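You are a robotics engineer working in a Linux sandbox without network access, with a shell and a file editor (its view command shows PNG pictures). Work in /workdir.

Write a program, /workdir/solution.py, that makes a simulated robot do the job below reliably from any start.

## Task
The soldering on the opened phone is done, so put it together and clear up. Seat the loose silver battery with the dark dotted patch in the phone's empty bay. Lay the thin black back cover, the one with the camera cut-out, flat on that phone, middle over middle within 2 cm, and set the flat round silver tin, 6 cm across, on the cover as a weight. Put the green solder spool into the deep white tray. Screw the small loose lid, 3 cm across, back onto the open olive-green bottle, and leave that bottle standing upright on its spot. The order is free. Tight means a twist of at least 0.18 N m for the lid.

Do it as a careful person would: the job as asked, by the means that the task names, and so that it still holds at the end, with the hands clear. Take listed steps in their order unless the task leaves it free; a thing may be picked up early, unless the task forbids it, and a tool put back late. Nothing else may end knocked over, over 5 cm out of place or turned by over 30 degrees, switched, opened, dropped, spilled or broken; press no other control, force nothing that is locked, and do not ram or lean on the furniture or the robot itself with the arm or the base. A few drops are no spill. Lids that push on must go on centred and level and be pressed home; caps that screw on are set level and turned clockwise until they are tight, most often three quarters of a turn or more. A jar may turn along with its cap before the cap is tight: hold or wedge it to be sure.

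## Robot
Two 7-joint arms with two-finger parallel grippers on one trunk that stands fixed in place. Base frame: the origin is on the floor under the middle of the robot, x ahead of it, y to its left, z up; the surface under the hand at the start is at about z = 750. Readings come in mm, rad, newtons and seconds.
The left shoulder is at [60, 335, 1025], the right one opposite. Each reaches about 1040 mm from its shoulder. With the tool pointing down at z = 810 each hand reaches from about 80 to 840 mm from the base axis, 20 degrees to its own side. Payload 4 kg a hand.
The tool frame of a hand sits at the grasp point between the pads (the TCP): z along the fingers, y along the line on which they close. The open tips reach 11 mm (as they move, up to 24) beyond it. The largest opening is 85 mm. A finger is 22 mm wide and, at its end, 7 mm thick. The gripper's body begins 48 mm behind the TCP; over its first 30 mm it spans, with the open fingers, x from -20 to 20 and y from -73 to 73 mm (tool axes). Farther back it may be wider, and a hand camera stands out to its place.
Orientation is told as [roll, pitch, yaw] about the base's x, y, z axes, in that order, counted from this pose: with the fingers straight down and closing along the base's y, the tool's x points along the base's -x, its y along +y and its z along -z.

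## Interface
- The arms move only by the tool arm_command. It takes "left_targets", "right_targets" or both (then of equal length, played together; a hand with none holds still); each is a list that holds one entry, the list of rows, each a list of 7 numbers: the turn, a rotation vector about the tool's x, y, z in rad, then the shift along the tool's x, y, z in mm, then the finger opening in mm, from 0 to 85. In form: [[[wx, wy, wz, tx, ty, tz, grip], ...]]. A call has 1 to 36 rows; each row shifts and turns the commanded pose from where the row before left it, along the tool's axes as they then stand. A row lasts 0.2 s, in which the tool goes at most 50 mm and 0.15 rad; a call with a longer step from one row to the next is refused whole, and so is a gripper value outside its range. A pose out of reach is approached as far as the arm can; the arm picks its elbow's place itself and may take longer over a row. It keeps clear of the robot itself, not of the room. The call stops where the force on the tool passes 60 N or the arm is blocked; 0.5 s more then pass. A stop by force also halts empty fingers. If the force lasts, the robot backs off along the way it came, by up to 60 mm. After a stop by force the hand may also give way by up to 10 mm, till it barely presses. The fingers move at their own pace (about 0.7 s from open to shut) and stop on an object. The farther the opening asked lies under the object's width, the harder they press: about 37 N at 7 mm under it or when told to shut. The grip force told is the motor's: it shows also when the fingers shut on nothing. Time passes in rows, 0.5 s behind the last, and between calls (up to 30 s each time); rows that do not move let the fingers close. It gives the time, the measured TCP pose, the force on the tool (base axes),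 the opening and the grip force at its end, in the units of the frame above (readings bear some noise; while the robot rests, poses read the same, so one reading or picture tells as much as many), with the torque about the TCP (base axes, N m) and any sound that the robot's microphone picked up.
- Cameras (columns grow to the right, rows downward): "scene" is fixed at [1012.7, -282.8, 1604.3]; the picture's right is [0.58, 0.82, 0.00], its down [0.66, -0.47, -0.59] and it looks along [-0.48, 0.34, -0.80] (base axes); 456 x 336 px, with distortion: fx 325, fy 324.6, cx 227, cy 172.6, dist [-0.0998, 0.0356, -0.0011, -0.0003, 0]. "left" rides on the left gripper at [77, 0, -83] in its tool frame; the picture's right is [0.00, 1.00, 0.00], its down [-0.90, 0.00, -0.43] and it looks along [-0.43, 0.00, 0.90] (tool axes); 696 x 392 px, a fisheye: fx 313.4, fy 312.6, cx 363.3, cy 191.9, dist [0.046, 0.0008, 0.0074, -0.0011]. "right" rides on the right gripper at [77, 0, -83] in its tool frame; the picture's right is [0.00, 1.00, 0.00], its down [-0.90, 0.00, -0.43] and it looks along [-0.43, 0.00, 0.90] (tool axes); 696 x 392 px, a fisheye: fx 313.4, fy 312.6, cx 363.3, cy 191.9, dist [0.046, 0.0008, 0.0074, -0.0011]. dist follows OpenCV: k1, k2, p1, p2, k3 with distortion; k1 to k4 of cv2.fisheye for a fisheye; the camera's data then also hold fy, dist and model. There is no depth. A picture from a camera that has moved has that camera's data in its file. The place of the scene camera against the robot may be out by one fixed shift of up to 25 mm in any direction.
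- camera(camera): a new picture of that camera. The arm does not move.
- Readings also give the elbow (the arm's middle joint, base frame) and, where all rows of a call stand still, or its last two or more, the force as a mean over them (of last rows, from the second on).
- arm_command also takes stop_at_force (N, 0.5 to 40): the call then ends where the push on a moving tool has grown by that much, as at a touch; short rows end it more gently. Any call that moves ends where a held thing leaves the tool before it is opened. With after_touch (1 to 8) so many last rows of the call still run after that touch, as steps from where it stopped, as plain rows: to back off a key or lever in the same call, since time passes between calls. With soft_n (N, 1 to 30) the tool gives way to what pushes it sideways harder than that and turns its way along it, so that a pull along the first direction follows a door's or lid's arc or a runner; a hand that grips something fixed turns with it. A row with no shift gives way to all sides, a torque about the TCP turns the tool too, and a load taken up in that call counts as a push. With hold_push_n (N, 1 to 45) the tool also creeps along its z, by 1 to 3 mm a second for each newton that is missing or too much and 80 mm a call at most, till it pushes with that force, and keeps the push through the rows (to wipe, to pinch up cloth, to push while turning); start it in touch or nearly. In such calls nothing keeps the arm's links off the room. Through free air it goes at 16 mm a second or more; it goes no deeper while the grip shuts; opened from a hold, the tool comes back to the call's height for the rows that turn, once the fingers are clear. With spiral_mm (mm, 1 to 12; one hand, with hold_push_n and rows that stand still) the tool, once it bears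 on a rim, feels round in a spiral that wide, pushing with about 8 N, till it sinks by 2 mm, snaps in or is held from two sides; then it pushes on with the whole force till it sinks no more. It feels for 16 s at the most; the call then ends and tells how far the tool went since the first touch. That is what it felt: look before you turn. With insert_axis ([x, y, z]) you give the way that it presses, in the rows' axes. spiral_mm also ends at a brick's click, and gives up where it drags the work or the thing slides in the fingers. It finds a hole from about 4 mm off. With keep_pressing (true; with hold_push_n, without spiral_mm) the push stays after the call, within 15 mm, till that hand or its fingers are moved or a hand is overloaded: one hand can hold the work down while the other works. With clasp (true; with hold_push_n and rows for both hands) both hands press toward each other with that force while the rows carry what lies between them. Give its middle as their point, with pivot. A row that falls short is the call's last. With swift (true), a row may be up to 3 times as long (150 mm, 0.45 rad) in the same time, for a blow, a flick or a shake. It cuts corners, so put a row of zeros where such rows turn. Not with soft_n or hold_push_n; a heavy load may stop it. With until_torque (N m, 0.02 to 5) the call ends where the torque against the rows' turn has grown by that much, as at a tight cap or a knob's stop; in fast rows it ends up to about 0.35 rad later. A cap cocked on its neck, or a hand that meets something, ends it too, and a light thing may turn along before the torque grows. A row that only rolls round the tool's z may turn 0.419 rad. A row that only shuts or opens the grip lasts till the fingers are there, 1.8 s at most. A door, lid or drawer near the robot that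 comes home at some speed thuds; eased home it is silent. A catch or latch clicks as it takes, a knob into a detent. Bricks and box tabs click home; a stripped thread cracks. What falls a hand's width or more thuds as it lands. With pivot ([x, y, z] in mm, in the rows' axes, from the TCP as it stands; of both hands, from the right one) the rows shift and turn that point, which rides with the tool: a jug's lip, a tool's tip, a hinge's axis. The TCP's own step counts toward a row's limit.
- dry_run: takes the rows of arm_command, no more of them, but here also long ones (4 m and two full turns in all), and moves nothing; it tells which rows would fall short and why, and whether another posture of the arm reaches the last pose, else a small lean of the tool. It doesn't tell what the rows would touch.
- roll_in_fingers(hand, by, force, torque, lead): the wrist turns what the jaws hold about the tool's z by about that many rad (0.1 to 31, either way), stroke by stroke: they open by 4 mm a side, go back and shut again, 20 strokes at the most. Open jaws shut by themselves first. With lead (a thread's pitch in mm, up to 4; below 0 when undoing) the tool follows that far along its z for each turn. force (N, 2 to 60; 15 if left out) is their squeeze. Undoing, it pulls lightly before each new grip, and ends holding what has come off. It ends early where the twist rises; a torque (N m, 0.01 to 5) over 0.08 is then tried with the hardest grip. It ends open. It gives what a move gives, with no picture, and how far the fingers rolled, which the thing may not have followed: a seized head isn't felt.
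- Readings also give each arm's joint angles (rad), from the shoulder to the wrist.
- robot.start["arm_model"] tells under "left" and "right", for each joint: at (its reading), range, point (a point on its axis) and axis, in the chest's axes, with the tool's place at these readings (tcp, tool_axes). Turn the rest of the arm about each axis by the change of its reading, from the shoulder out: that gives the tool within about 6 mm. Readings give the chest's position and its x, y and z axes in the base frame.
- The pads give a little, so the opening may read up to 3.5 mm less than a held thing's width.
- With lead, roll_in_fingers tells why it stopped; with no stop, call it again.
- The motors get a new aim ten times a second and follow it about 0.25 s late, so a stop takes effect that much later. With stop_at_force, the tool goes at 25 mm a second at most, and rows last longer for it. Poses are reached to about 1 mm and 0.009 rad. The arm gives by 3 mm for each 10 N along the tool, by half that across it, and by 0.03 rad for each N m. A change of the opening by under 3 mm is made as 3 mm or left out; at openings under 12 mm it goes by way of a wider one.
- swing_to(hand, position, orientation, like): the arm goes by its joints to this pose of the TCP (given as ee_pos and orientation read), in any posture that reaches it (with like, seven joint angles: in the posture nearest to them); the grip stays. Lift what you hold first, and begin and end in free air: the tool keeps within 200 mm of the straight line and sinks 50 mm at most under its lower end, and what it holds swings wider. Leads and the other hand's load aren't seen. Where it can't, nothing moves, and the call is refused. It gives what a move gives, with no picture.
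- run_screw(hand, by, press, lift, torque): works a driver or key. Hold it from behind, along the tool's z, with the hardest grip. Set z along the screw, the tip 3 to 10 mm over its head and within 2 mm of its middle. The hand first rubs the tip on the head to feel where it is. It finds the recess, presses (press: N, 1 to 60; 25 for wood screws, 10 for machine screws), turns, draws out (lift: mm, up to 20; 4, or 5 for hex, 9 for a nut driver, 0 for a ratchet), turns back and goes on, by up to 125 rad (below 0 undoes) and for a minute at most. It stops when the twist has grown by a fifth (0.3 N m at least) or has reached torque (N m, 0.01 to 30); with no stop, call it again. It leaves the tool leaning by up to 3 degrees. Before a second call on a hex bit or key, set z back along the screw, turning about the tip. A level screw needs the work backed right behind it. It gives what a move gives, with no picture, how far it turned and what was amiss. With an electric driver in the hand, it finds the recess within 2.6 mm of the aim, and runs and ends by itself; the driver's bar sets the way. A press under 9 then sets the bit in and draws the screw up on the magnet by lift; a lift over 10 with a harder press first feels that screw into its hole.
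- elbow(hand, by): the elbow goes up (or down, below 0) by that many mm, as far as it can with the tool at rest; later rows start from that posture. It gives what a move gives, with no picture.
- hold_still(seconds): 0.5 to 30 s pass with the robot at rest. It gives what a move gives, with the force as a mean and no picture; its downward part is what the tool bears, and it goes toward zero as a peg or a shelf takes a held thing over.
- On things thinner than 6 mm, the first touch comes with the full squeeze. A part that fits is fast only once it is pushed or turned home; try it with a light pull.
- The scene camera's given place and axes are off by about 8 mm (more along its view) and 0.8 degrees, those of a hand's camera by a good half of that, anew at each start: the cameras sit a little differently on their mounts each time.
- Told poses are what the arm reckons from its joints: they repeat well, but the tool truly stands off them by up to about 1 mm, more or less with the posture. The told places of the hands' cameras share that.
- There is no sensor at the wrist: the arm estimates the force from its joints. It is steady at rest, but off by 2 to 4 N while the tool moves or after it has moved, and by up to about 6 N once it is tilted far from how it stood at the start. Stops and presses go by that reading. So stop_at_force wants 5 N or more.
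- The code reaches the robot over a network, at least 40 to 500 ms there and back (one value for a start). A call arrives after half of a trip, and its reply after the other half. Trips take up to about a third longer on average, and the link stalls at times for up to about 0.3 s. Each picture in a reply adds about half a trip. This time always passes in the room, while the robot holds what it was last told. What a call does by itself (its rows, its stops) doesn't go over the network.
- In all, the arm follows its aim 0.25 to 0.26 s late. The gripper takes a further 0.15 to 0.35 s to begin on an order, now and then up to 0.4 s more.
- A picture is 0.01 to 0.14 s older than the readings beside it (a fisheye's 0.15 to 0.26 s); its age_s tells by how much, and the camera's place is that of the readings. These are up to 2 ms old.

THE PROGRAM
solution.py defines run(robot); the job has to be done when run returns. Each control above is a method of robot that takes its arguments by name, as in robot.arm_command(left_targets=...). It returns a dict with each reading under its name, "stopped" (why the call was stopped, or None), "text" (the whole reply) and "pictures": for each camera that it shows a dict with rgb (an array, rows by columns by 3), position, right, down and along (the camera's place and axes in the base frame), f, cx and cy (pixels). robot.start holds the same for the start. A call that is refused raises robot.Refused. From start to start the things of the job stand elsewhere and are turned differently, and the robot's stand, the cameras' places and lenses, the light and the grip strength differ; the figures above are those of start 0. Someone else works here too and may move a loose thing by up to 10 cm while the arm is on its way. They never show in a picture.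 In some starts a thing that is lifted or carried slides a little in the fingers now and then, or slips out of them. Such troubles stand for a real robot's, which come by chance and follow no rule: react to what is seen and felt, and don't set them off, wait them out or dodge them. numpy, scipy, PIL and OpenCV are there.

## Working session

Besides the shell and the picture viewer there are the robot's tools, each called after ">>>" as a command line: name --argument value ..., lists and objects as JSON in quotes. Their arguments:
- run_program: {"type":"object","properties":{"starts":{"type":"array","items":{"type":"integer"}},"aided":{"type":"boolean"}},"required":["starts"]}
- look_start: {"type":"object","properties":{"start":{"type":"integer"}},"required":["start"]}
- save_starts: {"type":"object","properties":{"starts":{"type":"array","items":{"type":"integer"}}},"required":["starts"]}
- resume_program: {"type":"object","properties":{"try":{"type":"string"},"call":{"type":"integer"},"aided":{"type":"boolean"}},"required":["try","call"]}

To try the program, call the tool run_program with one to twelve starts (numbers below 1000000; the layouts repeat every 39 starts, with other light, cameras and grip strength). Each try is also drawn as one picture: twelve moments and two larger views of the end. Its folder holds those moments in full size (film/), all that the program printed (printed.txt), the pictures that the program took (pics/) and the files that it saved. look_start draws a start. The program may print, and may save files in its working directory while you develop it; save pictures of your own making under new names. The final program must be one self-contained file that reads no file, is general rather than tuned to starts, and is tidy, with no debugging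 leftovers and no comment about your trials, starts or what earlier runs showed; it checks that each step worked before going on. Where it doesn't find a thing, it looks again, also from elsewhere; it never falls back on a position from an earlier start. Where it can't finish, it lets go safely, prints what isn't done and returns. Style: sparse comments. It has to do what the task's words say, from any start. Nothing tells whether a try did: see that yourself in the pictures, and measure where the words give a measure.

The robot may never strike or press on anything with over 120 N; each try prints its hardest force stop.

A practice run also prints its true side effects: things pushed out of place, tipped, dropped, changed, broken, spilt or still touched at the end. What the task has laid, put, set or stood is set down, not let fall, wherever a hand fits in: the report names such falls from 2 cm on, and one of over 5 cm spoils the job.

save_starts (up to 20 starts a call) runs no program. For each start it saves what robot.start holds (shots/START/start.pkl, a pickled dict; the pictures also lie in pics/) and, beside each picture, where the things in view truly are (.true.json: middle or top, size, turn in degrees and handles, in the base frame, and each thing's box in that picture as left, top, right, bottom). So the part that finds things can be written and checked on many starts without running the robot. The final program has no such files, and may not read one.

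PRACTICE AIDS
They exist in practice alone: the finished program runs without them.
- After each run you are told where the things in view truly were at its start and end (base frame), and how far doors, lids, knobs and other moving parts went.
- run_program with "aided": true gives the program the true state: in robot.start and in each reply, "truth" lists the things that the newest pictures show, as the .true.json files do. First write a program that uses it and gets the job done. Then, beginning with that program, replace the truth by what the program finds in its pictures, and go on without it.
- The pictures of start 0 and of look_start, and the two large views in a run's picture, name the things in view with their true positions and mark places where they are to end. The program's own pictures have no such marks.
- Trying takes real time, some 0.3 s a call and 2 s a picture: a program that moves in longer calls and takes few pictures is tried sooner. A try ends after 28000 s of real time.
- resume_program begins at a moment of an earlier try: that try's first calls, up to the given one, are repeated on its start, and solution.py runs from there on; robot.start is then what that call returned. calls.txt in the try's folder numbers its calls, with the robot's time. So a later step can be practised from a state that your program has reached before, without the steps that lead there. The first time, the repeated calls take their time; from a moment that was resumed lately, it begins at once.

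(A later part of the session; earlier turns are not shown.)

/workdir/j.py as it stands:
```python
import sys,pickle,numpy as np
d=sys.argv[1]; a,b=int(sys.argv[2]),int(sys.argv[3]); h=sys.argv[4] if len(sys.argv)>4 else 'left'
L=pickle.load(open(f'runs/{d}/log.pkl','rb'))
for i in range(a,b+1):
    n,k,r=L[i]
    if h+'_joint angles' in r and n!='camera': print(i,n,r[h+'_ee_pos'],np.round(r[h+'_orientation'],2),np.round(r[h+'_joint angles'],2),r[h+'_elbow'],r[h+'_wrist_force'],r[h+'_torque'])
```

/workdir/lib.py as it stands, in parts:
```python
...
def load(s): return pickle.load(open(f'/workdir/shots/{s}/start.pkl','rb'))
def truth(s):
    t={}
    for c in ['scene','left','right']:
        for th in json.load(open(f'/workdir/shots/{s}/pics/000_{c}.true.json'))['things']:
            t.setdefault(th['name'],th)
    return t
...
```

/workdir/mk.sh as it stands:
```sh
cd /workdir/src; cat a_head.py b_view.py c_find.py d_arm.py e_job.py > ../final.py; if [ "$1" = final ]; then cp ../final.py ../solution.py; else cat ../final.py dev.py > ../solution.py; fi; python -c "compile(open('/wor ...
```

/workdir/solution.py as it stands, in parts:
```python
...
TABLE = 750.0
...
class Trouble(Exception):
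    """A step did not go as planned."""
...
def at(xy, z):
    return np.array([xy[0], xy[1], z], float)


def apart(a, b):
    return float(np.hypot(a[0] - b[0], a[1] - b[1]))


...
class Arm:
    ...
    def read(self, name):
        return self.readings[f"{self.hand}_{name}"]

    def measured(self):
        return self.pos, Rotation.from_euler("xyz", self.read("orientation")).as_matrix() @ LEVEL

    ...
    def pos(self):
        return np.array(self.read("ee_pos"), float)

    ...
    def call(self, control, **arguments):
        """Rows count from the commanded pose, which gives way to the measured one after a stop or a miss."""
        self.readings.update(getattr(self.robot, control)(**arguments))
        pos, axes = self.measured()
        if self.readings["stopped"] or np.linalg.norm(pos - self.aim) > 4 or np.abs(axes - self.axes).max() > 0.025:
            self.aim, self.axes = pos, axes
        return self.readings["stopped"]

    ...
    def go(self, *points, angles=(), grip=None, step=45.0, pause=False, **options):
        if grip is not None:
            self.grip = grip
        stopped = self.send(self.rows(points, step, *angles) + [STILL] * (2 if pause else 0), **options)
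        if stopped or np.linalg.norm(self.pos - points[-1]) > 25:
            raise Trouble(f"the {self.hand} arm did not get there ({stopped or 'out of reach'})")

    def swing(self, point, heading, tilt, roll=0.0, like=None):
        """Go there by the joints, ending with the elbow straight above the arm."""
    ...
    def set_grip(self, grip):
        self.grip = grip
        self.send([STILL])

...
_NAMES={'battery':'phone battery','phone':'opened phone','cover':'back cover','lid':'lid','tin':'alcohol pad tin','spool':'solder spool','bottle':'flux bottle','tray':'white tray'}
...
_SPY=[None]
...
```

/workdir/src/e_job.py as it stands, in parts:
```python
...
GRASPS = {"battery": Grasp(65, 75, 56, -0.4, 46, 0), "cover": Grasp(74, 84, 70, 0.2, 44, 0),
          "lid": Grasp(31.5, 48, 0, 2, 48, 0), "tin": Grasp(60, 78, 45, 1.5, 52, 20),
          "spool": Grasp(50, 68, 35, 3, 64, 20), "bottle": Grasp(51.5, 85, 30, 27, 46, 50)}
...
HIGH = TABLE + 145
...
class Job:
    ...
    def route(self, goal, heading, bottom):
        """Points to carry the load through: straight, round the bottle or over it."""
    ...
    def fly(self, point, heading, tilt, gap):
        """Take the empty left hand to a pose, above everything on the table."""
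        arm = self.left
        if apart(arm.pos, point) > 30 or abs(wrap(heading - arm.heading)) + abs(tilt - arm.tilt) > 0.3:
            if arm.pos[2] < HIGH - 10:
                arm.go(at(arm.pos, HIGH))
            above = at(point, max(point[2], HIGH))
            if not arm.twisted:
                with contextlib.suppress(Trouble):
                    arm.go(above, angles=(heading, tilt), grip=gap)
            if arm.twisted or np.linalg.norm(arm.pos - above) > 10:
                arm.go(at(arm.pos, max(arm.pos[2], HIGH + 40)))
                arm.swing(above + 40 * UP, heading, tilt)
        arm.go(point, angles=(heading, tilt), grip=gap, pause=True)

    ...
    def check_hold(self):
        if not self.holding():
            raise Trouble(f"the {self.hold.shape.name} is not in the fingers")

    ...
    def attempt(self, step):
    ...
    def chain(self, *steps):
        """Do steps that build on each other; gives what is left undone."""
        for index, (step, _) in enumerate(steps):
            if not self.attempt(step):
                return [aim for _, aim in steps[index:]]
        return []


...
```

```bash
cd /workdir; grep -n -B14 -A8 "out of reach" runs/032_start27/trace.txt | cut -c1-200; sed -n 30,62p runs/032_start27/trace.txt | cut -c1-200; python - <<'E'
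import pickle,numpy as np
for s in (29,27,6,23):
    L=pickle.load(open(f'runs/032_start{s}/log.pkl','rb'))
    print(s,min((r['right_elbow'][1],r['right_elbow']) for n,k,r in L if 'right_elbow' in r),max((r['left_elbow'][1],r['left_elbow']) for n,k,r in L if 'left_elbow' in r))
E
```

```text
94-78 t194 l go<carry<stow_spool [836.4, -179.8, 838.4] F [1.6, -1.6, -1.9] g 49.1 q    
95-79 t195 l go<set_down<stow_spool [836.5, -180.1, 807.1] F [0.8, -2.5, -0.8] g 49.1 q    
96-80 t198 l touch<set_down<stow_spool [837.0, -179.9, 779.7] F [1.5, -1.5, 0.7] g 49.1 q  stopped in row 14 (left hand): the force on the tool changed by as muc  
97-81 t200 l set_grip<set_down<stow_spool [837.0, -179.9, 779.5] F [1.6, -1.9, -0.1] g 58.0 q    
98-82 t201 l go<draw_back<set_down [793.2, -151.3, 826.5] F [1.4, -2.3, -1.2] g 58.0 q    
99-83 t203 l go<draw_back<set_down [793.0, -151.7, 826.7] F [1.3, -2.2, -1.2] g 68.0 q    
100-84   pic ['check_place', 'stow_spool']
101-     LOC tray 1 0.97 [ 836.  -180.4] 176.9 z782.0  err [ 2.  -0.4] -0.1 ztrue [750.0, 782.0] tilt 0 
102-85   pic ['check_place', 'stow_spool']
103-     LOC spool 1 0.98 [ 837.3 -179.4] 0.0 z780.3  err [1.3 0.6] 0.0 ztrue [754.0, 780.0] tilt 0 
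104-===== seat_battery
105-86 t205 l go<fly<visit [792.5, -151.0, 895.8] F [1.7, -2.0, -0.2] g 68.0 q    
106-87 t208 l go<fly<visit [597.7, -111.3, 894.2] F [1.1, -1.6, -0.2] g 84.8 q    
107-88 t209 l go<fly<visit [598.3, -110.4, 904.5] F [-0.3, -1.7, 0.1] g 84.8 q    
108:!!!!! let_go the left arm did not get there (out of reach)
109-89 t210 l set_grip<let_go<let_go [598.3, -110.4, 904.6] F [-0.2, -1.7, 0.0] g 84.8 q    
110-90 t211 l go<fly<visit [599.0, -108.8, 914.5] F [-0.4, -1.3, 0.5] g 84.8 q    
111-91 t220 l swing<fly<visit [475.1, -87.0, 935.3] F [-0.2, -0.2, -0.8] g 84.8 q [0.9, 0.8, 0.3, 1.1, -0.2, 1.3, 0.9]   
112-92 t222 l go<fly<visit [474.4, -86.2, 828.8] F [0.0, 0.1, -0.5] g 84.8 q    
113-93   pic ['visit', 'inspect_phone']
114-     LOC phone 1 0.98 [474.6 -86.4] -89.8 z759.0  err [ 0.6 -0.4] 0.2 ztrue [752.0, 760.0] tilt 0 
115-     LOC phone 1 0.98 [474.6 -86.4] -89.7 z759.0  err [ 0.6 -0.4] 0.3 ztrue [752.0, 760.0] tilt 0 
116-94 t227 l go<fly<visit [473.7, -85.4, 894.8] F [-0.1, -0.6, -1.1] g 84.8 q    
===== turn_lid_over
21 t54 l go<fly<visit [460.7, 50.0, 896.2] F [0.0, 0.0, 0.5] g 48.4 q    
22 t55 l go<fly<visit [460.2, 49.9, 849.0] F [-1.2, -0.6, 0.0] g 48.4 q    
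23   pic ['visit', 'pick']
     LOC lid 1 0.98 [461.1  50.1] 0.0 z762.5  err [1.1 0.1] 0.0 ztrue [752.0, 763.0] tilt 0 
24 t57 l go<pick<turn_lid_over [460.6, 50.7, 814.6] F [-0.3, 0.1, 0.2] g 48.4 q    
25 t61 l touch<pick<turn_lid_over [460.3, 50.1, 773.9] F [0.3, 0.6, 0.6] g 48.4 q  stopped in row 17 (left hand): the force on the tool changed by as muc  
26 t62 l go<pick<turn_lid_over [461.0, 49.5, 778.2] F [-0.5, 0.2, -0.3] g 48.4 q    
27 t64 l set_grip<grip<pick [461.1, 49.9, 778.2] F [-1.2, 0.3, -0.1] g 31.6 q    
28 t66 l go<turn_lid_over<_real_run [461.2, 50.3, 894.8] F [-0.1, -0.6, -0.5] g 31.6 q    
29 t70 l go<turn_lid_over<_real_run [600.3, 199.9, 1149.6] F [0.0, -3.6, -0.9] g 31.6 q    
30 t72 l go<turn_lid_over<_real_run [600.3, 199.7, 1149.5] F [0.0, -3.6, -0.9] g 31.6 q    
31 t73 r set_grip<turn_lid_over<_real_run [730.2, -190.1, 1240.3] F [-0.4, -0.1, -2.7] g 48.4 q    
32 t79 r swing<turn_lid_over<_real_run [600.0, 78.5, 1149.7] F [-0.2, -1.4, -0.5] g 48.4 q [0.1, 0.8, -0.1, 1.4, -1.6, 1.4, 0.9]   
33 t83 r go<turn_lid_over<_real_run [600.5, 161.0, 1149.6] F [1.7, -3.2, 0.8] g 48.4 q    
34 t85 r set_grip<turn_lid_over<_real_run [600.7, 160.7, 1149.1] F [1.9, -2.7, 0.3] g 31.2 q    
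35 t87 l set_grip<turn_lid_over<_real_run [600.8, 199.4, 1149.3] F [0.2, -2.0, -0.5] g 48.4 q    
36 t89 l go<turn_lid_over<_real_run [600.9, 349.7, 1149.4] F [0.6, -2.9, -0.6] g 48.4 q    
37 t94 r swing<turn_lid_over<_real_run [461.1, 50.2, 934.7] F [-1.5, 1.8, 0.7] g 31.2 q [1.0, 0.7, 0.4, 1.3, -0.2, 1.2, 0.2]   
38 t96 r go<turn_lid_over<_real_run [461.2, 49.6, 807.5] F [-0.5, -0.2, 1.4] g 31.2 q    
39 t99 r touch<turn_lid_over<_real_run [461.0, 50.1, 778.3] F [-0.8, 0.0, 2.3] g 31.2 q  stopped in row 12 (right hand): the force on the tool changed by as mu  
40 t101 r set_grip<turn_lid_over<_real_run [461.0, 50.1, 778.3] F [-0.7, 0.4, 1.6] g 48.0 q    
41 t103 r go<turn_lid_over<_real_run [461.5, 50.0, 935.7] F [-1.1, 1.4, -1.1] g 48.0 q    
42 t106 r swing<park_right<turn_lid_over [730.0, -190.7, 1240.3] F [-1.7, 0.0, -3.1] g 48.0 q [0.2, 0.2, 0.0, 1.5, -0.0, 0.3, 0.0]   
43 t111 l go<turn_lid_over<_real_run [601.5, 349.5, 954.7] F [0.3, 0.1, 1.1] g 48.4 q    
===== turn_lid_over
44 t114 l go<fly<visit [461.3, 50.2, 894.2] F [1.3, -0.1, -0.1] g 48.4 q    
45 t116 l go<fly<visit [460.9, 50.1, 846.9] F [0.9, 0.0, -0.5] g 48.4 q    
46   pic ['visit', 'pick']
     LOC lid 1 0.98 [461.8  50.3] 0.0 z762.5  err [0.8 0.3] 0.0 ztrue [752.0, 763.0] tilt 180 
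47 t117 l go<pick<turn_lid_over [461.5, 50.1, 812.4] F [1.1, -0.5, 0.9] g 48.4 q    
48 t121 l touch<pick<turn_lid_over [462.0, 49.6, 773.8] F [-0.2, 0.1, 0.4] g 48.4 q  stopped in row 15 (left hand): the force on the tool changed by as muc  
49 t122 l go<pick<turn_lid_over [461.5, 51.4, 777.9] F [-0.1, 0.3, -0.6] g 48.4 q    
29 (-473.0, [241.0, -473.0, 1377.0]) (569.1, [319.0, 569.1, 1255.1])
27 (-359.0, [170.9, -359.0, 1430.1]) (642.0, [289.9, 642.0, 1189.0])
6 (-317.1, [159.7, -317.1, 1433.1]) (570.0, [315.9, 570.0, 1257.1])
23 (-317.1, [159.9, -317.1, 1433.0]) (587.1, [308.0, 587.1, 1246.1])
```

```bash
cd /workdir; python j.py runs/032_start27 84 92 2>&1 | cut -c1-220 || cat j.py; python - <<'E'
import pickle,numpy as np,glob
for s in (29,27):
    L=pickle.load(open(f'runs/032_start{s}/log.pkl','rb'))
    for i,(n,k,r) in enumerate(L):
        if n!='camera' and (r.get('right_elbow',[0,0])[1]<-400 and ('right_targets' in k or k.get('hand')=='right') or r.get('left_elbow',[0,0])[1]>560 and ('left_targets' in k or k.get('hand')=='left')): print(s,i,n,r['left_elbow'],r['right_elbow'],r['left_ee_pos'],r['left_joint angles'])
E
```

```text
Traceback (most recent call last):
  File "/workdir/j.py", line 3, in <module>
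    L=pickle.load(open(f'runs/{d}/log.pkl','rb'))
                  ~~~~^^^^^^^^^^^^^^^^^^^^^^^^^^
FileNotFoundError: [Errno 2] No such file or directory: 'runs/runs/032_start27/log.pkl'
29 1 arm_command [223.0, 391.9, 1407.9] [262.1, -436.8, 1378.3] [489.2, 237.5, 1032.3] [-0.323, 0.438, -0.808, 1.485, 0.319, 1.353, 2.634]
29 36 arm_command [316.9, 569.0, 1257.0] [356.8, -261.9, 1315.0] [599.1, 350.3, 1150.6] [-0.733, 0.993, -0.447, 1.009, -1.058, 1.88, 2.203]
29 59 arm_command [319.0, 569.1, 1255.1] [355.9, -261.0, 1316.0] [600.1, 351.1, 1148.3] [-0.728, 0.998, -0.442, 1.0, -1.058, 1.885, 2.206]
27 36 arm_command [319.0, 570.1, 1254.1] [358.9, -262.9, 1314.2] [600.9, 349.7, 1149.4] [-0.73, 1.002, -0.456, 0.995, -1.049, 1.88, 2.197]
27 59 arm_command [315.9, 572.2, 1255.1] [357.1, -260.9, 1315.0] [599.5, 351.2, 1150.7] [-0.74, 1.0, -0.471, 0.998, -1.038, 1.874, 2.194]
27 67 arm_command [237.0, 601.3, 1294.2] [160.0, -318.0, 1433.0] [490.2, 197.0, 895.5] [-0.962, 0.89, -1.222, 2.325, -0.775, -0.175, 1.847]
27 68 arm_command [289.9, 642.0, 1189.0] [160.0, -318.0, 1433.0] [490.1, 196.7, 824.1] [-0.913, 1.185, -1.173, 2.356, -0.609, -0.412, 1.883]
27 70 arm_command [332.0, 603.1, 1193.9] [160.0, -318.0, 1433.0] [522.5, 157.2, 826.6] [-0.763, 1.169, -1.166, 2.264, -0.646, -0.433, 1.831]
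27 71 arm_command [352.9, 617.9, 1116.7] [160.0, -318.0, 1433.0] [522.1, 157.1, 771.4] [-0.754, 1.363, -1.121, 2.255, -0.52, -0.541, 1.871]
27 72 arm_command [353.0, 615.1, 1126.0] [160.0, -318.0, 1433.0] [522.7, 155.1, 777.3] [-0.749, 1.342, -1.127, 2.257, -0.534, -0.534, 1.862]
27 73 arm_command [353.8, 615.0, 1124.2] [160.0, -318.0, 1433.0] [522.5, 155.0, 777.4] [-0.747, 1.347, -1.131, 2.262, -0.531, -0.55, 1.854]
27 74 arm_command [326.9, 597.9, 1209.0] [160.0, -318.0, 1433.0] [522.7, 154.6, 839.0] [-0.763, 1.133, -1.183, 2.262, -0.688, -0.417, 1.834]
```

```bash
cd /workdir; python j.py 032_start27 83 92 2>&1 | cut -c1-220
```

```text
83 arm_command [793.0, -151.7, 826.7] [-0.    0.84  2.56] [ 0.25  1.34 -0.98  0.98 -1.44 -0.58  2.21] [458.1, 238.2, 1127.8] [1.3, -2.2, -1.2] [0.56, 0.11, 0.41]
86 arm_command [792.5, -151.0, 895.8] [-0.    0.84  2.56] [ 0.24  1.25 -1.05  0.96 -1.57 -0.66  2.35] [448.0, 243.9, 1162.1] [1.7, -2.0, -0.2] [0.42, 0.12, 0.3]
87 arm_command [597.7, -111.3, 894.2] [0.   0.33 1.96] [ 0.18  1.42 -1.8   1.06 -1.57 -1.52  3.06] [469.9, 266.9, 1095.0] [1.1, -1.6, -0.2] [0.51, 0.3, 0.08]
88 arm_command [598.3, -110.4, 904.5] [0.   0.32 1.96] [ 0.19  1.4  -1.81  1.04 -1.58 -1.54  3.06] [469.1, 266.0, 1102.0] [-0.3, -1.7, 0.1] [0.5, 0.08, 0.2]
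89 arm_command [598.3, -110.4, 904.6] [0.   0.32 1.96] [ 0.19  1.4  -1.81  1.05 -1.58 -1.54  3.06] [469.1, 266.0, 1102.9] [-0.2, -1.7, 0.0] [0.49, 0.09, 0.21]
90 arm_command [599.0, -108.8, 914.5] [0.   0.32 1.97] [ 0.19  1.38 -1.81  1.03 -1.59 -1.55  3.06] [467.3, 266.0, 1108.8] [-0.4, -1.3, 0.5] [0.38, 0.16, -0.04]
91 swing_to [475.1, -87.0, 935.3] [-0.    0.    1.57] [ 0.92  0.75  0.29  1.12 -0.2   1.3   0.92] [237.9, 103.0, 1331.0] [-0.2, -0.2, -0.8] [0.0, -0.07, 0.0]
92 arm_command [474.4, -86.2, 828.8] [ 0.   -0.    1.58] [ 0.91  0.86  0.25  1.26 -0.22  1.05  0.92] [261.2, 80.0, 1297.1] [0.0, 0.1, -0.5] [0.05, -0.02, -0.05]
```

```bash
cd /workdir; for f in $(grep -l "go<carry<move_bottle.*left the tool" runs/0[23]*/trace.txt); do echo $f; grep -B3 -A22 "go<carry<move_bottle.*left the tool" $f | grep -v "go<fly" | cut -c1-170; done; python slide.py runs/02[0-9]* runs/03* 2>/dev/null | grep -i bottle | head -20; grep -A39 "== flux bottle" tab.txt | cut -c1-26 | paste - - - -
```

```text
runs/021_start3/trace.txt
     LOC bottle 1 0.98 [874.3 245.9] 0.0 z833.0 err [-1.7 -1.1] 0.0 ztrue [750.0, 833.0] tilt 0 
207 t347 l go<pick<move_bottle [875.8, 245.9, 794.0] F [-2.5, -1.3, 0.5] g 84.9 q    
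208 t348 l set_grip<pick<move_bottle [875.8, 245.7, 794.0] F [-2.1, -0.8, 1.1] g 51.1 q    
209 t350 l go<carry<move_bottle [877.2, 244.9, 837.3] F [0.1, 0.1, -0.8] g 29.4 q  stopped in row 3 (left hand): the held thing left the tool; the comman  
!!!!! let_go the left arm did not get there (stopped in row 3 (left hand): the held thing left the tool; the commanded pose is now the measured one)
210 t352 l set_grip<let_go<let_go [877.1, 244.8, 837.0] F [0.2, 0.1, -0.9] g 85.2 q    
211 t353 l go<draw_back<let_go [823.4, 250.9, 882.0] F [0.4, 0.2, -0.9] g 85.2 q    
212 t354 l go<draw_back<let_go [823.7, 250.6, 881.6] F [0.5, -0.1, -0.6] g 85.2 q    
216   pic ['look_round', 'search']
219   pic ['look_round', 'search']
     LOC bottle 2 0.97 [876.2 245.5] 0.0 z833.0 err [-1.8 -0.5] 0.0 ztrue [750.0, 833.0] tilt 0 
222   pic ['look_round', 'work_spot']
225   pic ['look_round', 'work_spot']
228   pic ['visit', 'pick']
     LOC bottle 1 0.98 [876.2 245.3] 0.0 z833.0 err [-1.8 -0.7] 0.0 ztrue [750.0, 833.0] tilt 0 
runs/028_start20/trace.txt
     LOC bottle 1 0.96 [767.4 107. ] 0.0 z833.0  err [ 0.4 -1. ] 0.0 ztrue [750.0, 833.0] tilt 0 
161 t292 l go<close_in<pick [768.2, 107.6, 797.4] F [-0.8, 1.0, 1.0] g 85.3 q    
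162 t293 l set_grip<pick<move_bottle [768.0, 107.7, 797.6] F [-0.7, 1.2, 1.2] g 51.3 q    
163 t295 l go<carry<move_bottle [768.2, 106.9, 843.0] F [-0.1, 1.9, -1.6] g 29.6 q  stopped in row 4 (left hand): the held thing left the tool; the comman  
!!!!! let_go the left arm did not get there (stopped in row 4 (left hand): the held thing left the tool; the commanded pose is now the measured one)
164 t296 l set_grip<let_go<let_go [768.4, 107.2, 843.0] F [-0.2, 2.1, -1.7] g 85.3 q    
165 t298 l go<draw_back<let_go [715.5, 96.3, 888.1] F [0.2, 1.0, -1.7] g 85.3 q    
166 t300 l go<draw_back<let_go [715.5, 96.2, 887.8] F [0.3, 0.9, -1.6] g 85.3 q    
169   pic ['look_round', 'search']
172   pic ['look_round', 'search']
     LOC bottle 2 0.97 [767.3 107.5] 0.0 z834.0  err [0.3 0.5] 0.0 ztrue [750.0, 833.0] tilt 0 
     SET bottle 2 0.92 [768.7 107.9] 0.0 z832.4  err [1.7 0.9] 0.0 ztrue [750.0, 833.0] tilt 0 
     LOC bottle 2 0.65 [765.9 109.6] 0.0 z842.0  err [-1.1  2.6] 0.0 ztrue [750.0, 833.0] tilt 0 
     SET bottle 2 0.92 [768.6 107.9] 0.0 z832.4  err [1.6 0.9] 0.0 ztrue [750.0, 833.0] tilt 0 
     LOC bottle 2 0.34 [764.7 111.2] 0.0 z850.0  err [-2.3  4.2] 0.0 ztrue [750.0, 833.0] tilt 0 LOW
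     SET bottle 2 0.43 [765.5 114.7] 0.0 z851.9  err [-1.5  7.7] 0.0 ztrue [750.0, 833.0] tilt 0 LOW
175   pic ['look_round', 'work_spot']
178   pic ['look_round', 'work_spot']
== flux bottle	0 [701.0, -1.0, 791.0] [52	1 [843.0, 47.0, 791.0] [52	2 [690.0, 227.0, 791.0] [5
3 [876.0, 247.0, 791.0] [5	4 [796.0, 153.0, 791.0] [5	5 [664.0, 198.0, 791.0] [5	6 [875.0, 223.0, 791.0] [5
7 [890.0, 176.0, 791.0] [5	8 [746.0, 178.0, 791.0] [5	9 [881.0, -132.0, 791.0] [	10 [821.0, 37.0, 791.0] [5
11 [917.0, 42.0, 791.0] [5	12 [713.0, 142.0, 791.0] [	13 [815.0, -63.0, 791.0] [	14 [939.0, 33.0, 791.0] [5
15 [712.0, 151.0, 791.0] [	16 [923.0, -51.0, 791.0] [	17 [744.0, 72.0, 791.0] [5	18 [855.0, -108.0, 791.0] 
19 [709.0, 115.0, 791.0] [	20 [767.0, 108.0, 791.0] [	21 [959.0, 107.0, 791.0] [	22 [660.0, 70.0, 791.0] [5
23 [854.0, 138.0, 791.0] [	24 [807.0, 98.0, 791.0] [5	25 [762.0, 195.0, 791.0] [	26 [745.0, 26.0, 791.0] [5
27 [831.0, -38.0, 791.0] [	28 [768.0, 27.0, 791.0] [5	29 [800.0, -27.0, 791.0] [	30 [733.0, 266.0, 791.0] [
31 [688.0, 178.0, 791.0] [	32 [776.0, 27.0, 791.0] [5	33 [716.0, 44.0, 791.0] [5	34 [709.0, 116.0, 791.0] [
35 [712.0, 191.0, 791.0] [	36 [932.0, 42.0, 791.0] [5	37 [913.0, 22.0, 791.0] [5	38 [729.0, 163.0, 791.0] [
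```

```bash
cd /workdir; python - <<'E'
p='src/e_job.py'; s=open(p).read()
a='''                arm.go(at(arm.pos, max(arm.pos[2], HIGH + 40)))
                arm.swing('''
assert a in s
s=s.replace(a,'''                with contextlib.suppress(Trouble):
                    arm.go(at(arm.pos, max(arm.pos[2], HIGH + 40)))
                arm.swing(''')
open(p,'w').write(s)
E
cat > src/stage.py <<'E'

import random
class Stage(Job):
    todo={}
    def carry(s,xy,heading):
        name=s.hold.shape.name; arm=s.left
        if s.todo.get(name) and apart(arm.pos,xy)>60:
            share=s.todo[name].pop(0)
            bottom=TABLE+GRASPS[name].lift; level=bottom+s.hold.shape.height+s.hold.depth
            arm.go(at(arm.pos,level),step=15); s.check_hold()
            rows=arm.rows(s.route(at(xy,level),heading,bottom),getattr(GRASPS[name],'pace',30),heading,s.hold.tilt)
            k=max(0,int(share*len(rows))-2); g=min(85,GRASPS[name].width+(3.5 if name=='bottle' else 8))
            part=[[float(v) for v in r]+[float(arm.grip if i<k else g)] for i,r in enumerate(rows[:min(k+5,36)])]
            arm.call('arm_command',left_targets=[part]); arm.aim,arm.axes=arm.measured(); arm.grip=0 ; arm.set_grip(max(0,GRASPS[name].width-12) if name!='bottle' else 85)
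            t=_SPY[0].truth.get(_NAMES[name]); print('staged drop',name,round(share,2),t['centre'],t.get('yaw'),'tilt',t.get('tilt'))
            raise Trouble('staged')
        return super().carry(xy,heading)
E
cat > src/exp.py <<'E'
def _real_run(robot):
    rnd=random.Random(int(robot.start['left_ee_pos'][0]*10))
    job=Stage(robot); job.attempt(job.prepare)
    job.todo={'bottle':[rnd.uniform(.2,.6),rnd.uniform(.3,.7)],'lid':[rnd.uniform(.3,.7),rnd.uniform(.4,.9)]}
    print(job.chain((job.close_bottle,'lid')))
    job.todo={'bottle':[rnd.uniform(.2,.7)]}
    print(job.chain((job.return_bottle,'back')))
E
sh mk.sh; cat src/stage.py src/exp.py >> solution.py
```

```text
1233 ../final.py
```

>>> run_program --starts '[26,28,32,36,37]' --aided true

```text
start 26: the program ran to its end; ended at 1380 s after 840 calls; force stops 0; side effects: none; picture: runs/033_start26/film.png
truly, at the start (base frame, mm): phone battery middle [600.0, 280.0, 754.0], turned -90.0 degrees; phone battery bay top [424.0, -5.0, 755.0], turned -90.0 degrees; back cover middle [550.0, 103.0, 765.0], turned -85.0 degrees; opened phone middle [424.0, 13.0, 756.0], turned -90.0 degrees; alcohol pad tin middle [708.0, 339.0, 757.0], turned 60.0 degrees; solder spool middle [393.0, 268.0, 765.0], turned 105.0 degrees; white tray top [729.0, -133.0, 753.0], turned -90.0 degrees; flux bottle middle [745.0, 26.0, 791.0], turned 60.0 degrees; lamp head middle [471.0, -230.0, 1115.0], turned to -0.0 degrees (shut 0.0, open 50.0); crumpled tissue middle [554.0, -72.0, 763.0]; gooseneck lamp middle [511.0, -281.0, 947.0], turned -90.0 degrees; white glue tube middle [603.0, -118.0, 763.0], turned -150.0 degrees; cap of the black glue tube middle [636.0, -59.0, 770.0], turned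 26.0 degrees; opening pick middle [501.0, -54.0, 753.0], turned -123.0 degrees; silicone repair mat middle [507.0, -27.0, 753.0], turned -90.0 degrees; fan rotor middle [543.0, -208.0, 782.0], turned to 0.0 degrees (shut 0.0, open 360.0)
truly, at the end (base frame, mm): phone battery middle [600.0, 280.0, 754.0], turned -90.0 degrees; phone battery bay top [424.0, -5.0, 755.0], turned -90.0 degrees; back cover middle [550.0, 103.0, 765.0], turned -85.0 degrees; opened phone middle [424.0, 13.0, 756.0], turned -90.0 degrees; alcohol pad tin middle [708.0, 339.0, 757.0], turned 60.0 degrees; solder spool middle [393.0, 268.0, 765.0], turned 105.0 degrees; white tray top [729.0, -133.0, 753.0], turned -90.0 degrees; flux bottle middle [747.0, 26.0, 791.0], turned 61.0 degrees; desolder wick reel middle [642.0, 107.0, 766.0], turned -77.0 degrees; rosin pot middle [629.0, 18.0, 758.0], turned -90.0 degrees; board holder middle [615.0, 124.0, 764.0], turned -90.0 degrees; cap of the black glue tube middle [636.0, -59.0, 770.0], turned 26.0 degrees; cleaning sponge middle [800.0, 250.0, 761.0]; white tray middle [729.0, -133.0, 766.0], turned -90.0 degrees; black glue tube middle [637.0, -119.0, 765.0], turned 26.0 degrees; phone case middle [512.0, 106.0, 758.0], turned -85.0 degrees
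truly, parts that move: lamp head turns from 0 (shut) to 50 (open) degrees: -0 at the start, -0 to -0 on the way, -0 at the end; fan rotor turns from 0 (shut) to 360 (open) degrees: 0 at the start, 0 to 0 on the way, 0 at the end; holder jaw slides from 0 (shut) to 35 (open) mm: -0 at the start, -0 to -0 on the way, -0 at the end; mouse wheel turns from 0 (shut) to 360 (open) degrees: -0 at the start, -0 to -0 on the way, -0 at the end; secondary mouse button turns from 0 (shut) to 2 (open) degrees: -0 at the start, -0 to -0 on the way, -0 at the end; primary mouse button turns from 0 (shut) to 2 (open) degrees: -0 at the start, -0 to -0 on the way, -0 at the end; tweezers leg turns from 0 (shut) to 4 (open) degrees: -0 at the start, -0 to -0 on the way, -0 at the end; heating plate switch slides from 0 (shut) to 8 (open) mm: -0 at the start, -0 to -0 on the way, -0 at the end
staged drop bottle 0.22 [738.0, 60.0, 791.0] 75.0 tilt 0
close_bottle: staged
staged drop bottle 0.68 [725.0, 182.0, 791.0] 95.0 tilt 0
close_bottle: staged
staged drop lid 0.53 [478.0, 197.0, 763.0] -71.0 tilt 35
close_bottle: staged
close_bottle: the fingers did not get round the lid
close_bottle: the fingers did not get round the lid
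close_bottle: the lid could not be made out from close by
close_bottle: the lid could not be made out from close by
close_bottle: the lid could not be made out from close by
['lid']
return_bottle: the left arm did not get there (stopped in row 3 (left hand): the held thing left the tool; the commanded pose is now the measured one)
return_bottle: the bottle has been moved
return_bottle: the left arm did not get there (stopped in row 11 (left hand): the held thing left the tool; the commanded pose is now the measured one)
[]
t 1380.0

start 28: the program ran to its end; ended at 478 s after 287 calls; force stops 0; side effects: none; picture: runs/033_start28/film.png
truly, at the start (base frame, mm): phone battery middle [600.0, 218.0, 754.0], turned 93.0 degrees; phone battery bay top [424.0, -55.0, 755.0], turned -90.0 degrees; back cover middle [550.0, 53.0, 765.0], turned -85.0 degrees; opened phone middle [424.0, -37.0, 756.0], turned -90.0 degrees; alcohol pad tin middle [699.0, 284.0, 757.0], turned 9.0 degrees; solder spool middle [496.0, 245.0, 765.0], turned -85.0 degrees; white tray top [729.0, -183.0, 753.0], turned -90.0 degrees; flux bottle middle [768.0, 27.0, 791.0], turned 152.0 degrees; lamp head middle [471.0, -280.0, 1115.0], turned to -0.0 degrees (shut 0.0, open 50.0); gooseneck lamp middle [511.0, -331.0, 947.0], turned -90.0 degrees; precision screwdriver middle [459.0, -183.0, 762.0], turned 15.0 degrees; tweezers middle [470.0, -178.0, 755.0], turned -130.0 degrees; tweezers leg middle [478.0, -175.0, 755.0], turned to -0.0 degrees (shut 0.0, open 4.0); opening pick middle [501.0, -104.0, 753.0], turned -123.0 degrees; crumpled tissue middle [554.0, -122.0, 763.0]; silicone repair mat middle [507.0, -77.0, 753.0], turned -90.0 degrees
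truly, at the end (base frame, mm): phone battery middle [600.0, 218.0, 754.0], turned 93.0 degrees; phone battery bay top [424.0, -55.0, 755.0], turned -90.0 degrees; back cover middle [550.0, 53.0, 765.0], turned -85.0 degrees; opened phone middle [424.0, -37.0, 756.0], turned -90.0 degrees; alcohol pad tin middle [699.0, 284.0, 757.0], turned 9.0 degrees; solder spool middle [496.0, 245.0, 765.0], turned -85.0 degrees; white tray top [729.0, -183.0, 753.0], turned -90.0 degrees; flux bottle middle [767.0, 27.0, 791.0], turned 120.0 degrees; desolder wick reel middle [643.0, 50.0, 766.0], turned -80.0 degrees; board holder middle [615.0, 74.0, 764.0], turned -90.0 degrees; rosin pot middle [629.0, -32.0, 758.0], turned -90.0 degrees; cleaning sponge middle [800.0, 200.0, 761.0]; cap of the black glue tube middle [636.0, -109.0, 770.0], turned 26.0 degrees; phone case middle [512.0, 56.0, 758.0], turned -85.0 degrees; sim card holder middle [498.0, 65.0, 755.0], turned -84.0 degrees; black glue tube middle [637.0, -169.0, 765.0], turned 26.0 degrees
truly, parts that move: lamp head turns from 0 (shut) to 50 (open) degrees: -0 at the start, -0 to -0 on the way, -0 at the end; tweezers leg turns from 0 (shut) to 4 (open) degrees: -0 at the start, -0 to -0 on the way, -0 at the end; mouse wheel turns from 0 (shut) to 360 (open) degrees: -0 at the start, -0 to -0 on the way, -0 at the end; secondary mouse button turns from 0 (shut) to 2 (open) degrees: -0 at the start, -0 to -0 on the way, -0 at the end; primary mouse button turns from 0 (shut) to 2 (open) degrees: -0 at the start, -0 to -0 on the way, -0 at the end; holder jaw slides from 0 (shut) to 35 (open) mm: -0 at the start, -0 to -0 on the way, -0 at the end; heating plate switch slides from 0 (shut) to 8 (open) mm: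 -0 at the start, -0 to -0 on the way, -0 at the end; heat dial turns from 0 (shut) to 180 (open) degrees: 0 at the start, 0 to 0 on the way, 0 at the end
staged drop bottle 0.29 [758.0, 52.0, 791.0] 144.0 tilt 0
close_bottle: staged
close_bottle: the bottle has been moved
close_bottle: the bottle has been moved
close_bottle: the left arm did not get there (stopped in row 5 (left hand): the held thing left the tool; the commanded pose is now the measured one)
close_bottle: the left arm did not get there (stopped in row 4 (left hand): the held thing left the tool; the commanded pose is now the measured one)
staged drop lid 0.46 [448.0, 126.0, 764.0] -96.0 tilt 17
close_bottle: staged
close_bottle: the fingers did not get round the lid
close_bottle: the fingers did not get round the lid
['lid']
staged drop bottle 0.28 [731.0, 135.0, 791.0] 127.0 tilt 0
return_bottle: staged
[]
t 476.9

start 32: the program ran to its end; ended at 701 s after 460 calls; force stops 0; side effects: none; picture: runs/033_start32/film.png
truly, at the start (base frame, mm): phone battery middle [600.0, 230.0, 754.0], turned -90.0 degrees; phone battery bay top [424.0, -55.0, 755.0], turned -90.0 degrees; back cover middle [550.0, 53.0, 765.0], turned -85.0 degrees; opened phone middle [424.0, -37.0, 756.0], turned -90.0 degrees; alcohol pad tin middle [892.0, 199.0, 757.0], turned -66.0 degrees; solder spool middle [526.0, 205.0, 765.0], turned -89.0 degrees; white tray top [729.0, -183.0, 753.0], turned -90.0 degrees; flux bottle middle [776.0, 27.0, 791.0], turned 30.0 degrees; lamp head middle [471.0, -280.0, 1115.0], turned to -0.0 degrees (shut 0.0, open 50.0); gooseneck lamp middle [511.0, -331.0, 947.0], turned -90.0 degrees; fan rotor middle [543.0, -258.0, 782.0], turned to 0.0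 degrees (shut 0.0, open 360.0); small cooling fan middle [551.0, -257.0, 770.0], turned -91.0 degrees; precision screwdriver middle [459.0, -183.0, 762.0], turned 15.0 degrees; crumpled tissue middle [554.0, -122.0, 763.0]; tweezers leg middle [478.0, -175.0, 755.0], turned to -0.0 degrees (shut 0.0, open 4.0); tweezers middle [470.0, -178.0, 755.0], turned -130.0 degrees
truly, at the end (base frame, mm): phone battery middle [600.0, 230.0, 754.0], turned -90.0 degrees; phone battery bay top [424.0, -55.0, 755.0], turned -90.0 degrees; back cover middle [550.0, 53.0, 765.0], turned -85.0 degrees; opened phone middle [424.0, -37.0, 756.0], turned -90.0 degrees; alcohol pad tin middle [892.0, 199.0, 757.0], turned -66.0 degrees; solder spool middle [526.0, 205.0, 765.0], turned -89.0 degrees; white tray top [729.0, -183.0, 753.0], turned -90.0 degrees; flux bottle middle [775.0, 28.0, 791.0], turned -20.0 degrees; desolder wick reel middle [643.0, 50.0, 766.0], turned -80.0 degrees; board holder middle [615.0, 74.0, 764.0], turned -90.0 degrees; sim card middle [618.0, -4.0, 753.0], turned -98.0 degrees; cleaning sponge middle [800.0, 200.0, 761.0]; cap of the black glue tube middle [636.0, -109.0, 770.0], turned 26.0 degrees; lid middle [947.0, 80.0, 855.0], turned -83.0 degrees; phone case middle [512.0, 56.0, 758.0], turned -85.0 degrees; sim card holder middle [498.0, 65.0, 755.0], turned -85.0 degrees
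truly, parts that move: lamp head turns from 0 (shut) to 50 (open) degrees: -0 at the start, -0 to -0 on the way, -0 at the end; fan rotor turns from 0 (shut) to 360 (open) degrees: 0 at the start, 0 to 0 on the way, 0 at the end; tweezers leg turns from 0 (shut) to 4 (open) degrees: -0 at the start, -0 to -0 on the way, -0 at the end; secondary mouse button turns from 0 (shut) to 2 (open) degrees: -0 at the start, -0 to -0 on the way, -0 at the end; mouse wheel turns from 0 (shut) to 360 (open) degrees: -0 at the start, -0 to -0 on the way, -0 at the end; primary mouse button turns from 0 (shut) to 2 (open) degrees: -0 at the start, -0 to -0 on the way, -0 at the end; holder jaw slides from 0 (shut) to 35 (open) mm: -0 at the start, -0 to -0 on the way, -0 at the end; heating plate switch slides from 0 (shut) to 8 (open) mm: -0 at the start, -0 to -0 on the way, -0 at the end
staged drop bottle 0.25 [766.0, 52.0, 791.0] 19.0 tilt 0
close_bottle: staged
staged drop bottle 0.53 [712.0, 214.0, 791.0] 1.0 tilt 0
close_bottle: staged
staged drop lid 0.61 [479.0, 149.0, 764.0] -99.0 tilt 27
close_bottle: staged
close_bottle: the lid was not found
close_bottle: the lid was not found
close_bottle: the lid was not found
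close_bottle: the lid was not found
close_bottle: the lid was not found
['lid']
staged drop bottle 0.38 [722.0, 200.0, 791.0] -8.0 tilt 0
return_bottle: staged
[]
t 700.7

start 36: the program ran to its end; ended at 1131 s after 648 calls; force stops 0; side effects: flux bottle tipped; flux bottle was pushed out of place; picture: runs/033_start36/film.png
truly, at the start (base frame, mm): phone battery middle [616.0, 221.0, 754.0], turned -71.0 degrees; phone battery bay top [424.0, -55.0, 755.0], turned -90.0 degrees; back cover middle [550.0, 54.0, 765.0], turned -85.0 degrees; opened phone middle [424.0, -36.0, 756.0], turned -90.0 degrees; alcohol pad tin middle [747.0, 10.0, 757.0], turned -118.0 degrees; solder spool middle [493.0, 230.0, 765.0], turned -110.0 degrees; white tray top [729.0, -183.0, 753.0], turned -90.0 degrees; flux bottle middle [932.0, 42.0, 791.0], turned 3.0 degrees; lamp head middle [471.0, -280.0, 1115.0], turned to -0.0 degrees (shut 0.0, open 50.0); gooseneck lamp middle [511.0, -330.0, 947.0], turned -90.0 degrees; mouse wheel middle [453.0, 326.0, 777.0], turned to -0.0 degrees (shut 0.0, open 360.0); secondary mouse button middle [455.0, 309.0, 771.0], turned to -0.0 degrees (shut 0.0, open 2.0); primary mouse button middle [456.0, 343.0, 771.0], turned to -0.0 degrees (shut 0.0, open 2.0); computer mouse middle [425.0, 327.0, 771.0], turned -91.0 degrees; job sheet middle [514.0, 340.0, 752.0], its own corners [[455.0, 405.0, 750.0], [434.0, 303.0, 752.0], [572.0, 275.0, 752.0], [593.0, 377.0, 752.0]], 100% lying open; mouse pad middle [505.0, 265.0, 751.0], turned -90.0 degrees
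truly, at the end (base frame, mm): phone battery middle [616.0, 221.0, 754.0], turned -71.0 degrees; phone battery bay top [424.0, -55.0, 755.0], turned -90.0 degrees; back cover middle [550.0, 54.0, 765.0], turned -85.0 degrees; opened phone middle [424.0, -36.0, 756.0], turned -90.0 degrees; alcohol pad tin middle [747.0, 10.0, 757.0], turned -118.0 degrees; solder spool middle [493.0, 230.0, 765.0], turned -110.0 degrees; white tray top [729.0, -183.0, 753.0], turned -90.0 degrees; flux bottle middle [726.0, 129.0, 776.0], turned -136.0 degrees; sim card holder middle [498.0, 65.0, 755.0], turned -84.0 degrees; phone case middle [512.0, 57.0, 758.0], turned -84.0 degrees; lid middle [410.0, 100.0, 758.0], turned -90.0 degrees; board holder middle [615.0, 74.0, 764.0], turned -90.0 degrees; holder jaw middle [615.0, 34.0, 767.0], slid to -0.0 (shut 0.0, open 35.0); connector bracket middle [436.0, 192.0, 753.0], turned 25.0 degrees; connector bracket middle [433.0, 204.0, 753.0], turned -140.0 degrees; desolder wick reel middle [642.0, 51.0, 766.0], turned -80.0 degrees
truly, parts that move: lamp head turns from 0 (shut) to 50 (open) degrees: -0 at the start, -0 to -0 on the way, -0 at the end; mouse wheel turns from 0 (shut) to 360 (open) degrees: -0 at the start, -0 to -0 on the way, -0 at the end; secondary mouse button turns from 0 (shut) to 2 (open) degrees: -0 at the start, -0 to -0 on the way, -0 at the end; primary mouse button turns from 0 (shut) to 2 (open) degrees: -0 at the start, -0 to -0 on the way, -0 at the end; heating plate switch slides from 0 (shut) to 8 (open) mm: -0 at the start, -0 to -0 on the way, -0 at the end; holder jaw slides from 0 (shut) to 35 (open) mm: -0 at the start, -0 to -0 on the way, -0 at the end; heat dial turns from 0 (shut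) to 180 (open) degrees: 0 at the start, 0 to 0 on the way, 0 at the end
staged drop bottle 0.38 [885.0, 89.0, 791.0] 11.0 tilt 0
close_bottle: staged
staged drop bottle 0.67 [722.0, 125.0, 776.0] -136.0 tilt 90
close_bottle: staged
close_bottle: the bottle was not found
close_bottle: the bottle was not found
close_bottle: the bottle was not found
close_bottle: the bottle was not found
close_bottle: the bottle was not found
close_bottle: the bottle was not found
['lid']
return_bottle: the bottle was not found
return_bottle: the bottle was not found
return_bottle: the bottle was not found
return_bottle: the bottle was not found
return_bottle: the bottle was not found
return_bottle: the bottle was not found
return_bottle: the bottle was not found
return_bottle: the bottle was not found
['back']
t 1131.3

start 37: the program ran to its end; ended at 1138 s after 639 calls; force stops 0; side effects: flux bottle tipped; flux bottle was pushed out of place; picture: runs/033_start37/film.png
truly, at the start (base frame, mm): phone battery middle [571.0, 260.0, 754.0], turned 16.0 degrees; phone battery bay top [424.0, -5.0, 755.0], turned -90.0 degrees; back cover middle [550.0, 103.0, 765.0], turned -85.0 degrees; opened phone middle [424.0, 13.0, 756.0], turned -90.0 degrees; alcohol pad tin middle [782.0, 40.0, 757.0], turned 87.0 degrees; solder spool middle [475.0, 239.0, 765.0], turned 74.0 degrees; white tray top [729.0, -133.0, 753.0], turned -90.0 degrees; flux bottle middle [913.0, 22.0, 791.0], turned -127.0 degrees; lamp head middle [471.0, -230.0, 1115.0], turned to -0.0 degrees (shut 0.0, open 50.0); gooseneck lamp middle [511.0, -281.0, 947.0], turned -90.0 degrees; fan rotor middle [543.0, -208.0, 782.0], turned to 0.0 degrees (shut 0.0, open 360.0); lamp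 switch middle [534.0, -281.0, 800.0], slid to -0.0 (shut 0.0, open 6.0); small cooling fan middle [551.0, -207.0, 770.0], turned -91.0 degrees; precision screwdriver middle [459.0, -133.0, 762.0], turned 15.0 degrees; cap of the white glue tube middle [602.0, -178.0, 767.0], turned -150.0 degrees; screwdriver swivel cap middle [471.0, -194.0, 760.0], turned to -7.6 degrees (shut 0.0, open 360.0)
truly, at the end (base frame, mm): phone battery middle [571.0, 260.0, 754.0], turned 16.0 degrees; phone battery bay top [424.0, -5.0, 755.0], turned -90.0 degrees; back cover middle [550.0, 103.0, 765.0], turned -85.0 degrees; opened phone middle [424.0, 13.0, 756.0], turned -90.0 degrees; alcohol pad tin middle [782.0, 40.0, 757.0], turned 87.0 degrees; solder spool middle [475.0, 239.0, 765.0], turned 74.0 degrees; white tray top [729.0, -133.0, 753.0], turned -90.0 degrees; flux bottle middle [950.0, 32.0, 776.0], turned -113.0 degrees; phone case middle [512.0, 106.0, 758.0], turned -85.0 degrees; sim card holder middle [498.0, 115.0, 755.0], turned -85.0 degrees; lid middle [410.0, 150.0, 758.0], turned -90.0 degrees; holder jaw middle [615.0, 83.0, 767.0], slid to -0.0 (shut 0.0, open 35.0); board holder middle [615.0, 124.0, 764.0], turned -90.0 degrees; desolder wick reel middle [643.0, 100.0, 766.0], turned -80.0 degrees; sim card middle [619.0, 46.0, 753.0], turned -98.0 degrees; silicone repair mat middle [507.0, -27.0, 753.0], turned -90.0 degrees
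truly, parts that move: lamp head turns from 0 (shut) to 50 (open) degrees: -0 at the start, -0 to -0 on the way, -0 at the end; fan rotor turns from 0 (shut) to 360 (open) degrees: 0 at the start, 0 to 0 on the way, 0 at the end; lamp switch slides from 0 (shut) to 6 (open) mm: -0 at the start, -0 to -0 on the way, -0 at the end; screwdriver swivel cap turns from 0 (shut) to 360 (open) degrees: -7.6 at the start, -7.6 to -7.6 on the way, -7.6 at the end; tweezers leg turns from 0 (shut) to 4 (open) degrees: -0 at the start, -0 to -0 on the way, -0 at the end; mouse wheel turns from 0 (shut) to 360 (open) degrees: -0 at the start, -0 to -0 on the way, -0 at the end; secondary mouse button turns from 0 (shut) to 2 (open) degrees: -0 at the start, -0 to -0 on the way, -0 at the end; primary mouse button turns from 0 (shut) to 2 (open) degrees: -0 at the start, -0 to -0 on the way, -0 at the end
staged drop bottle 0.38 [950.0, 32.0, 776.0] -113.0 tilt 90
close_bottle: staged
close_bottle: the bottle was not found
close_bottle: the bottle was not found
close_bottle: the bottle was not found
close_bottle: the bottle was not found
close_bottle: the bottle was not found
close_bottle: the bottle was not found
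close_bottle: the bottle was not found
['lid']
return_bottle: the bottle was not found
return_bottle: the bottle was not found
return_bottle: the bottle was not found
return_bottle: the bottle was not found
return_bottle: the bottle was not found
return_bottle: the bottle was not found
return_bottle: the bottle was not found
return_bottle: the bottle was not found
['back']
t 1137.6
```

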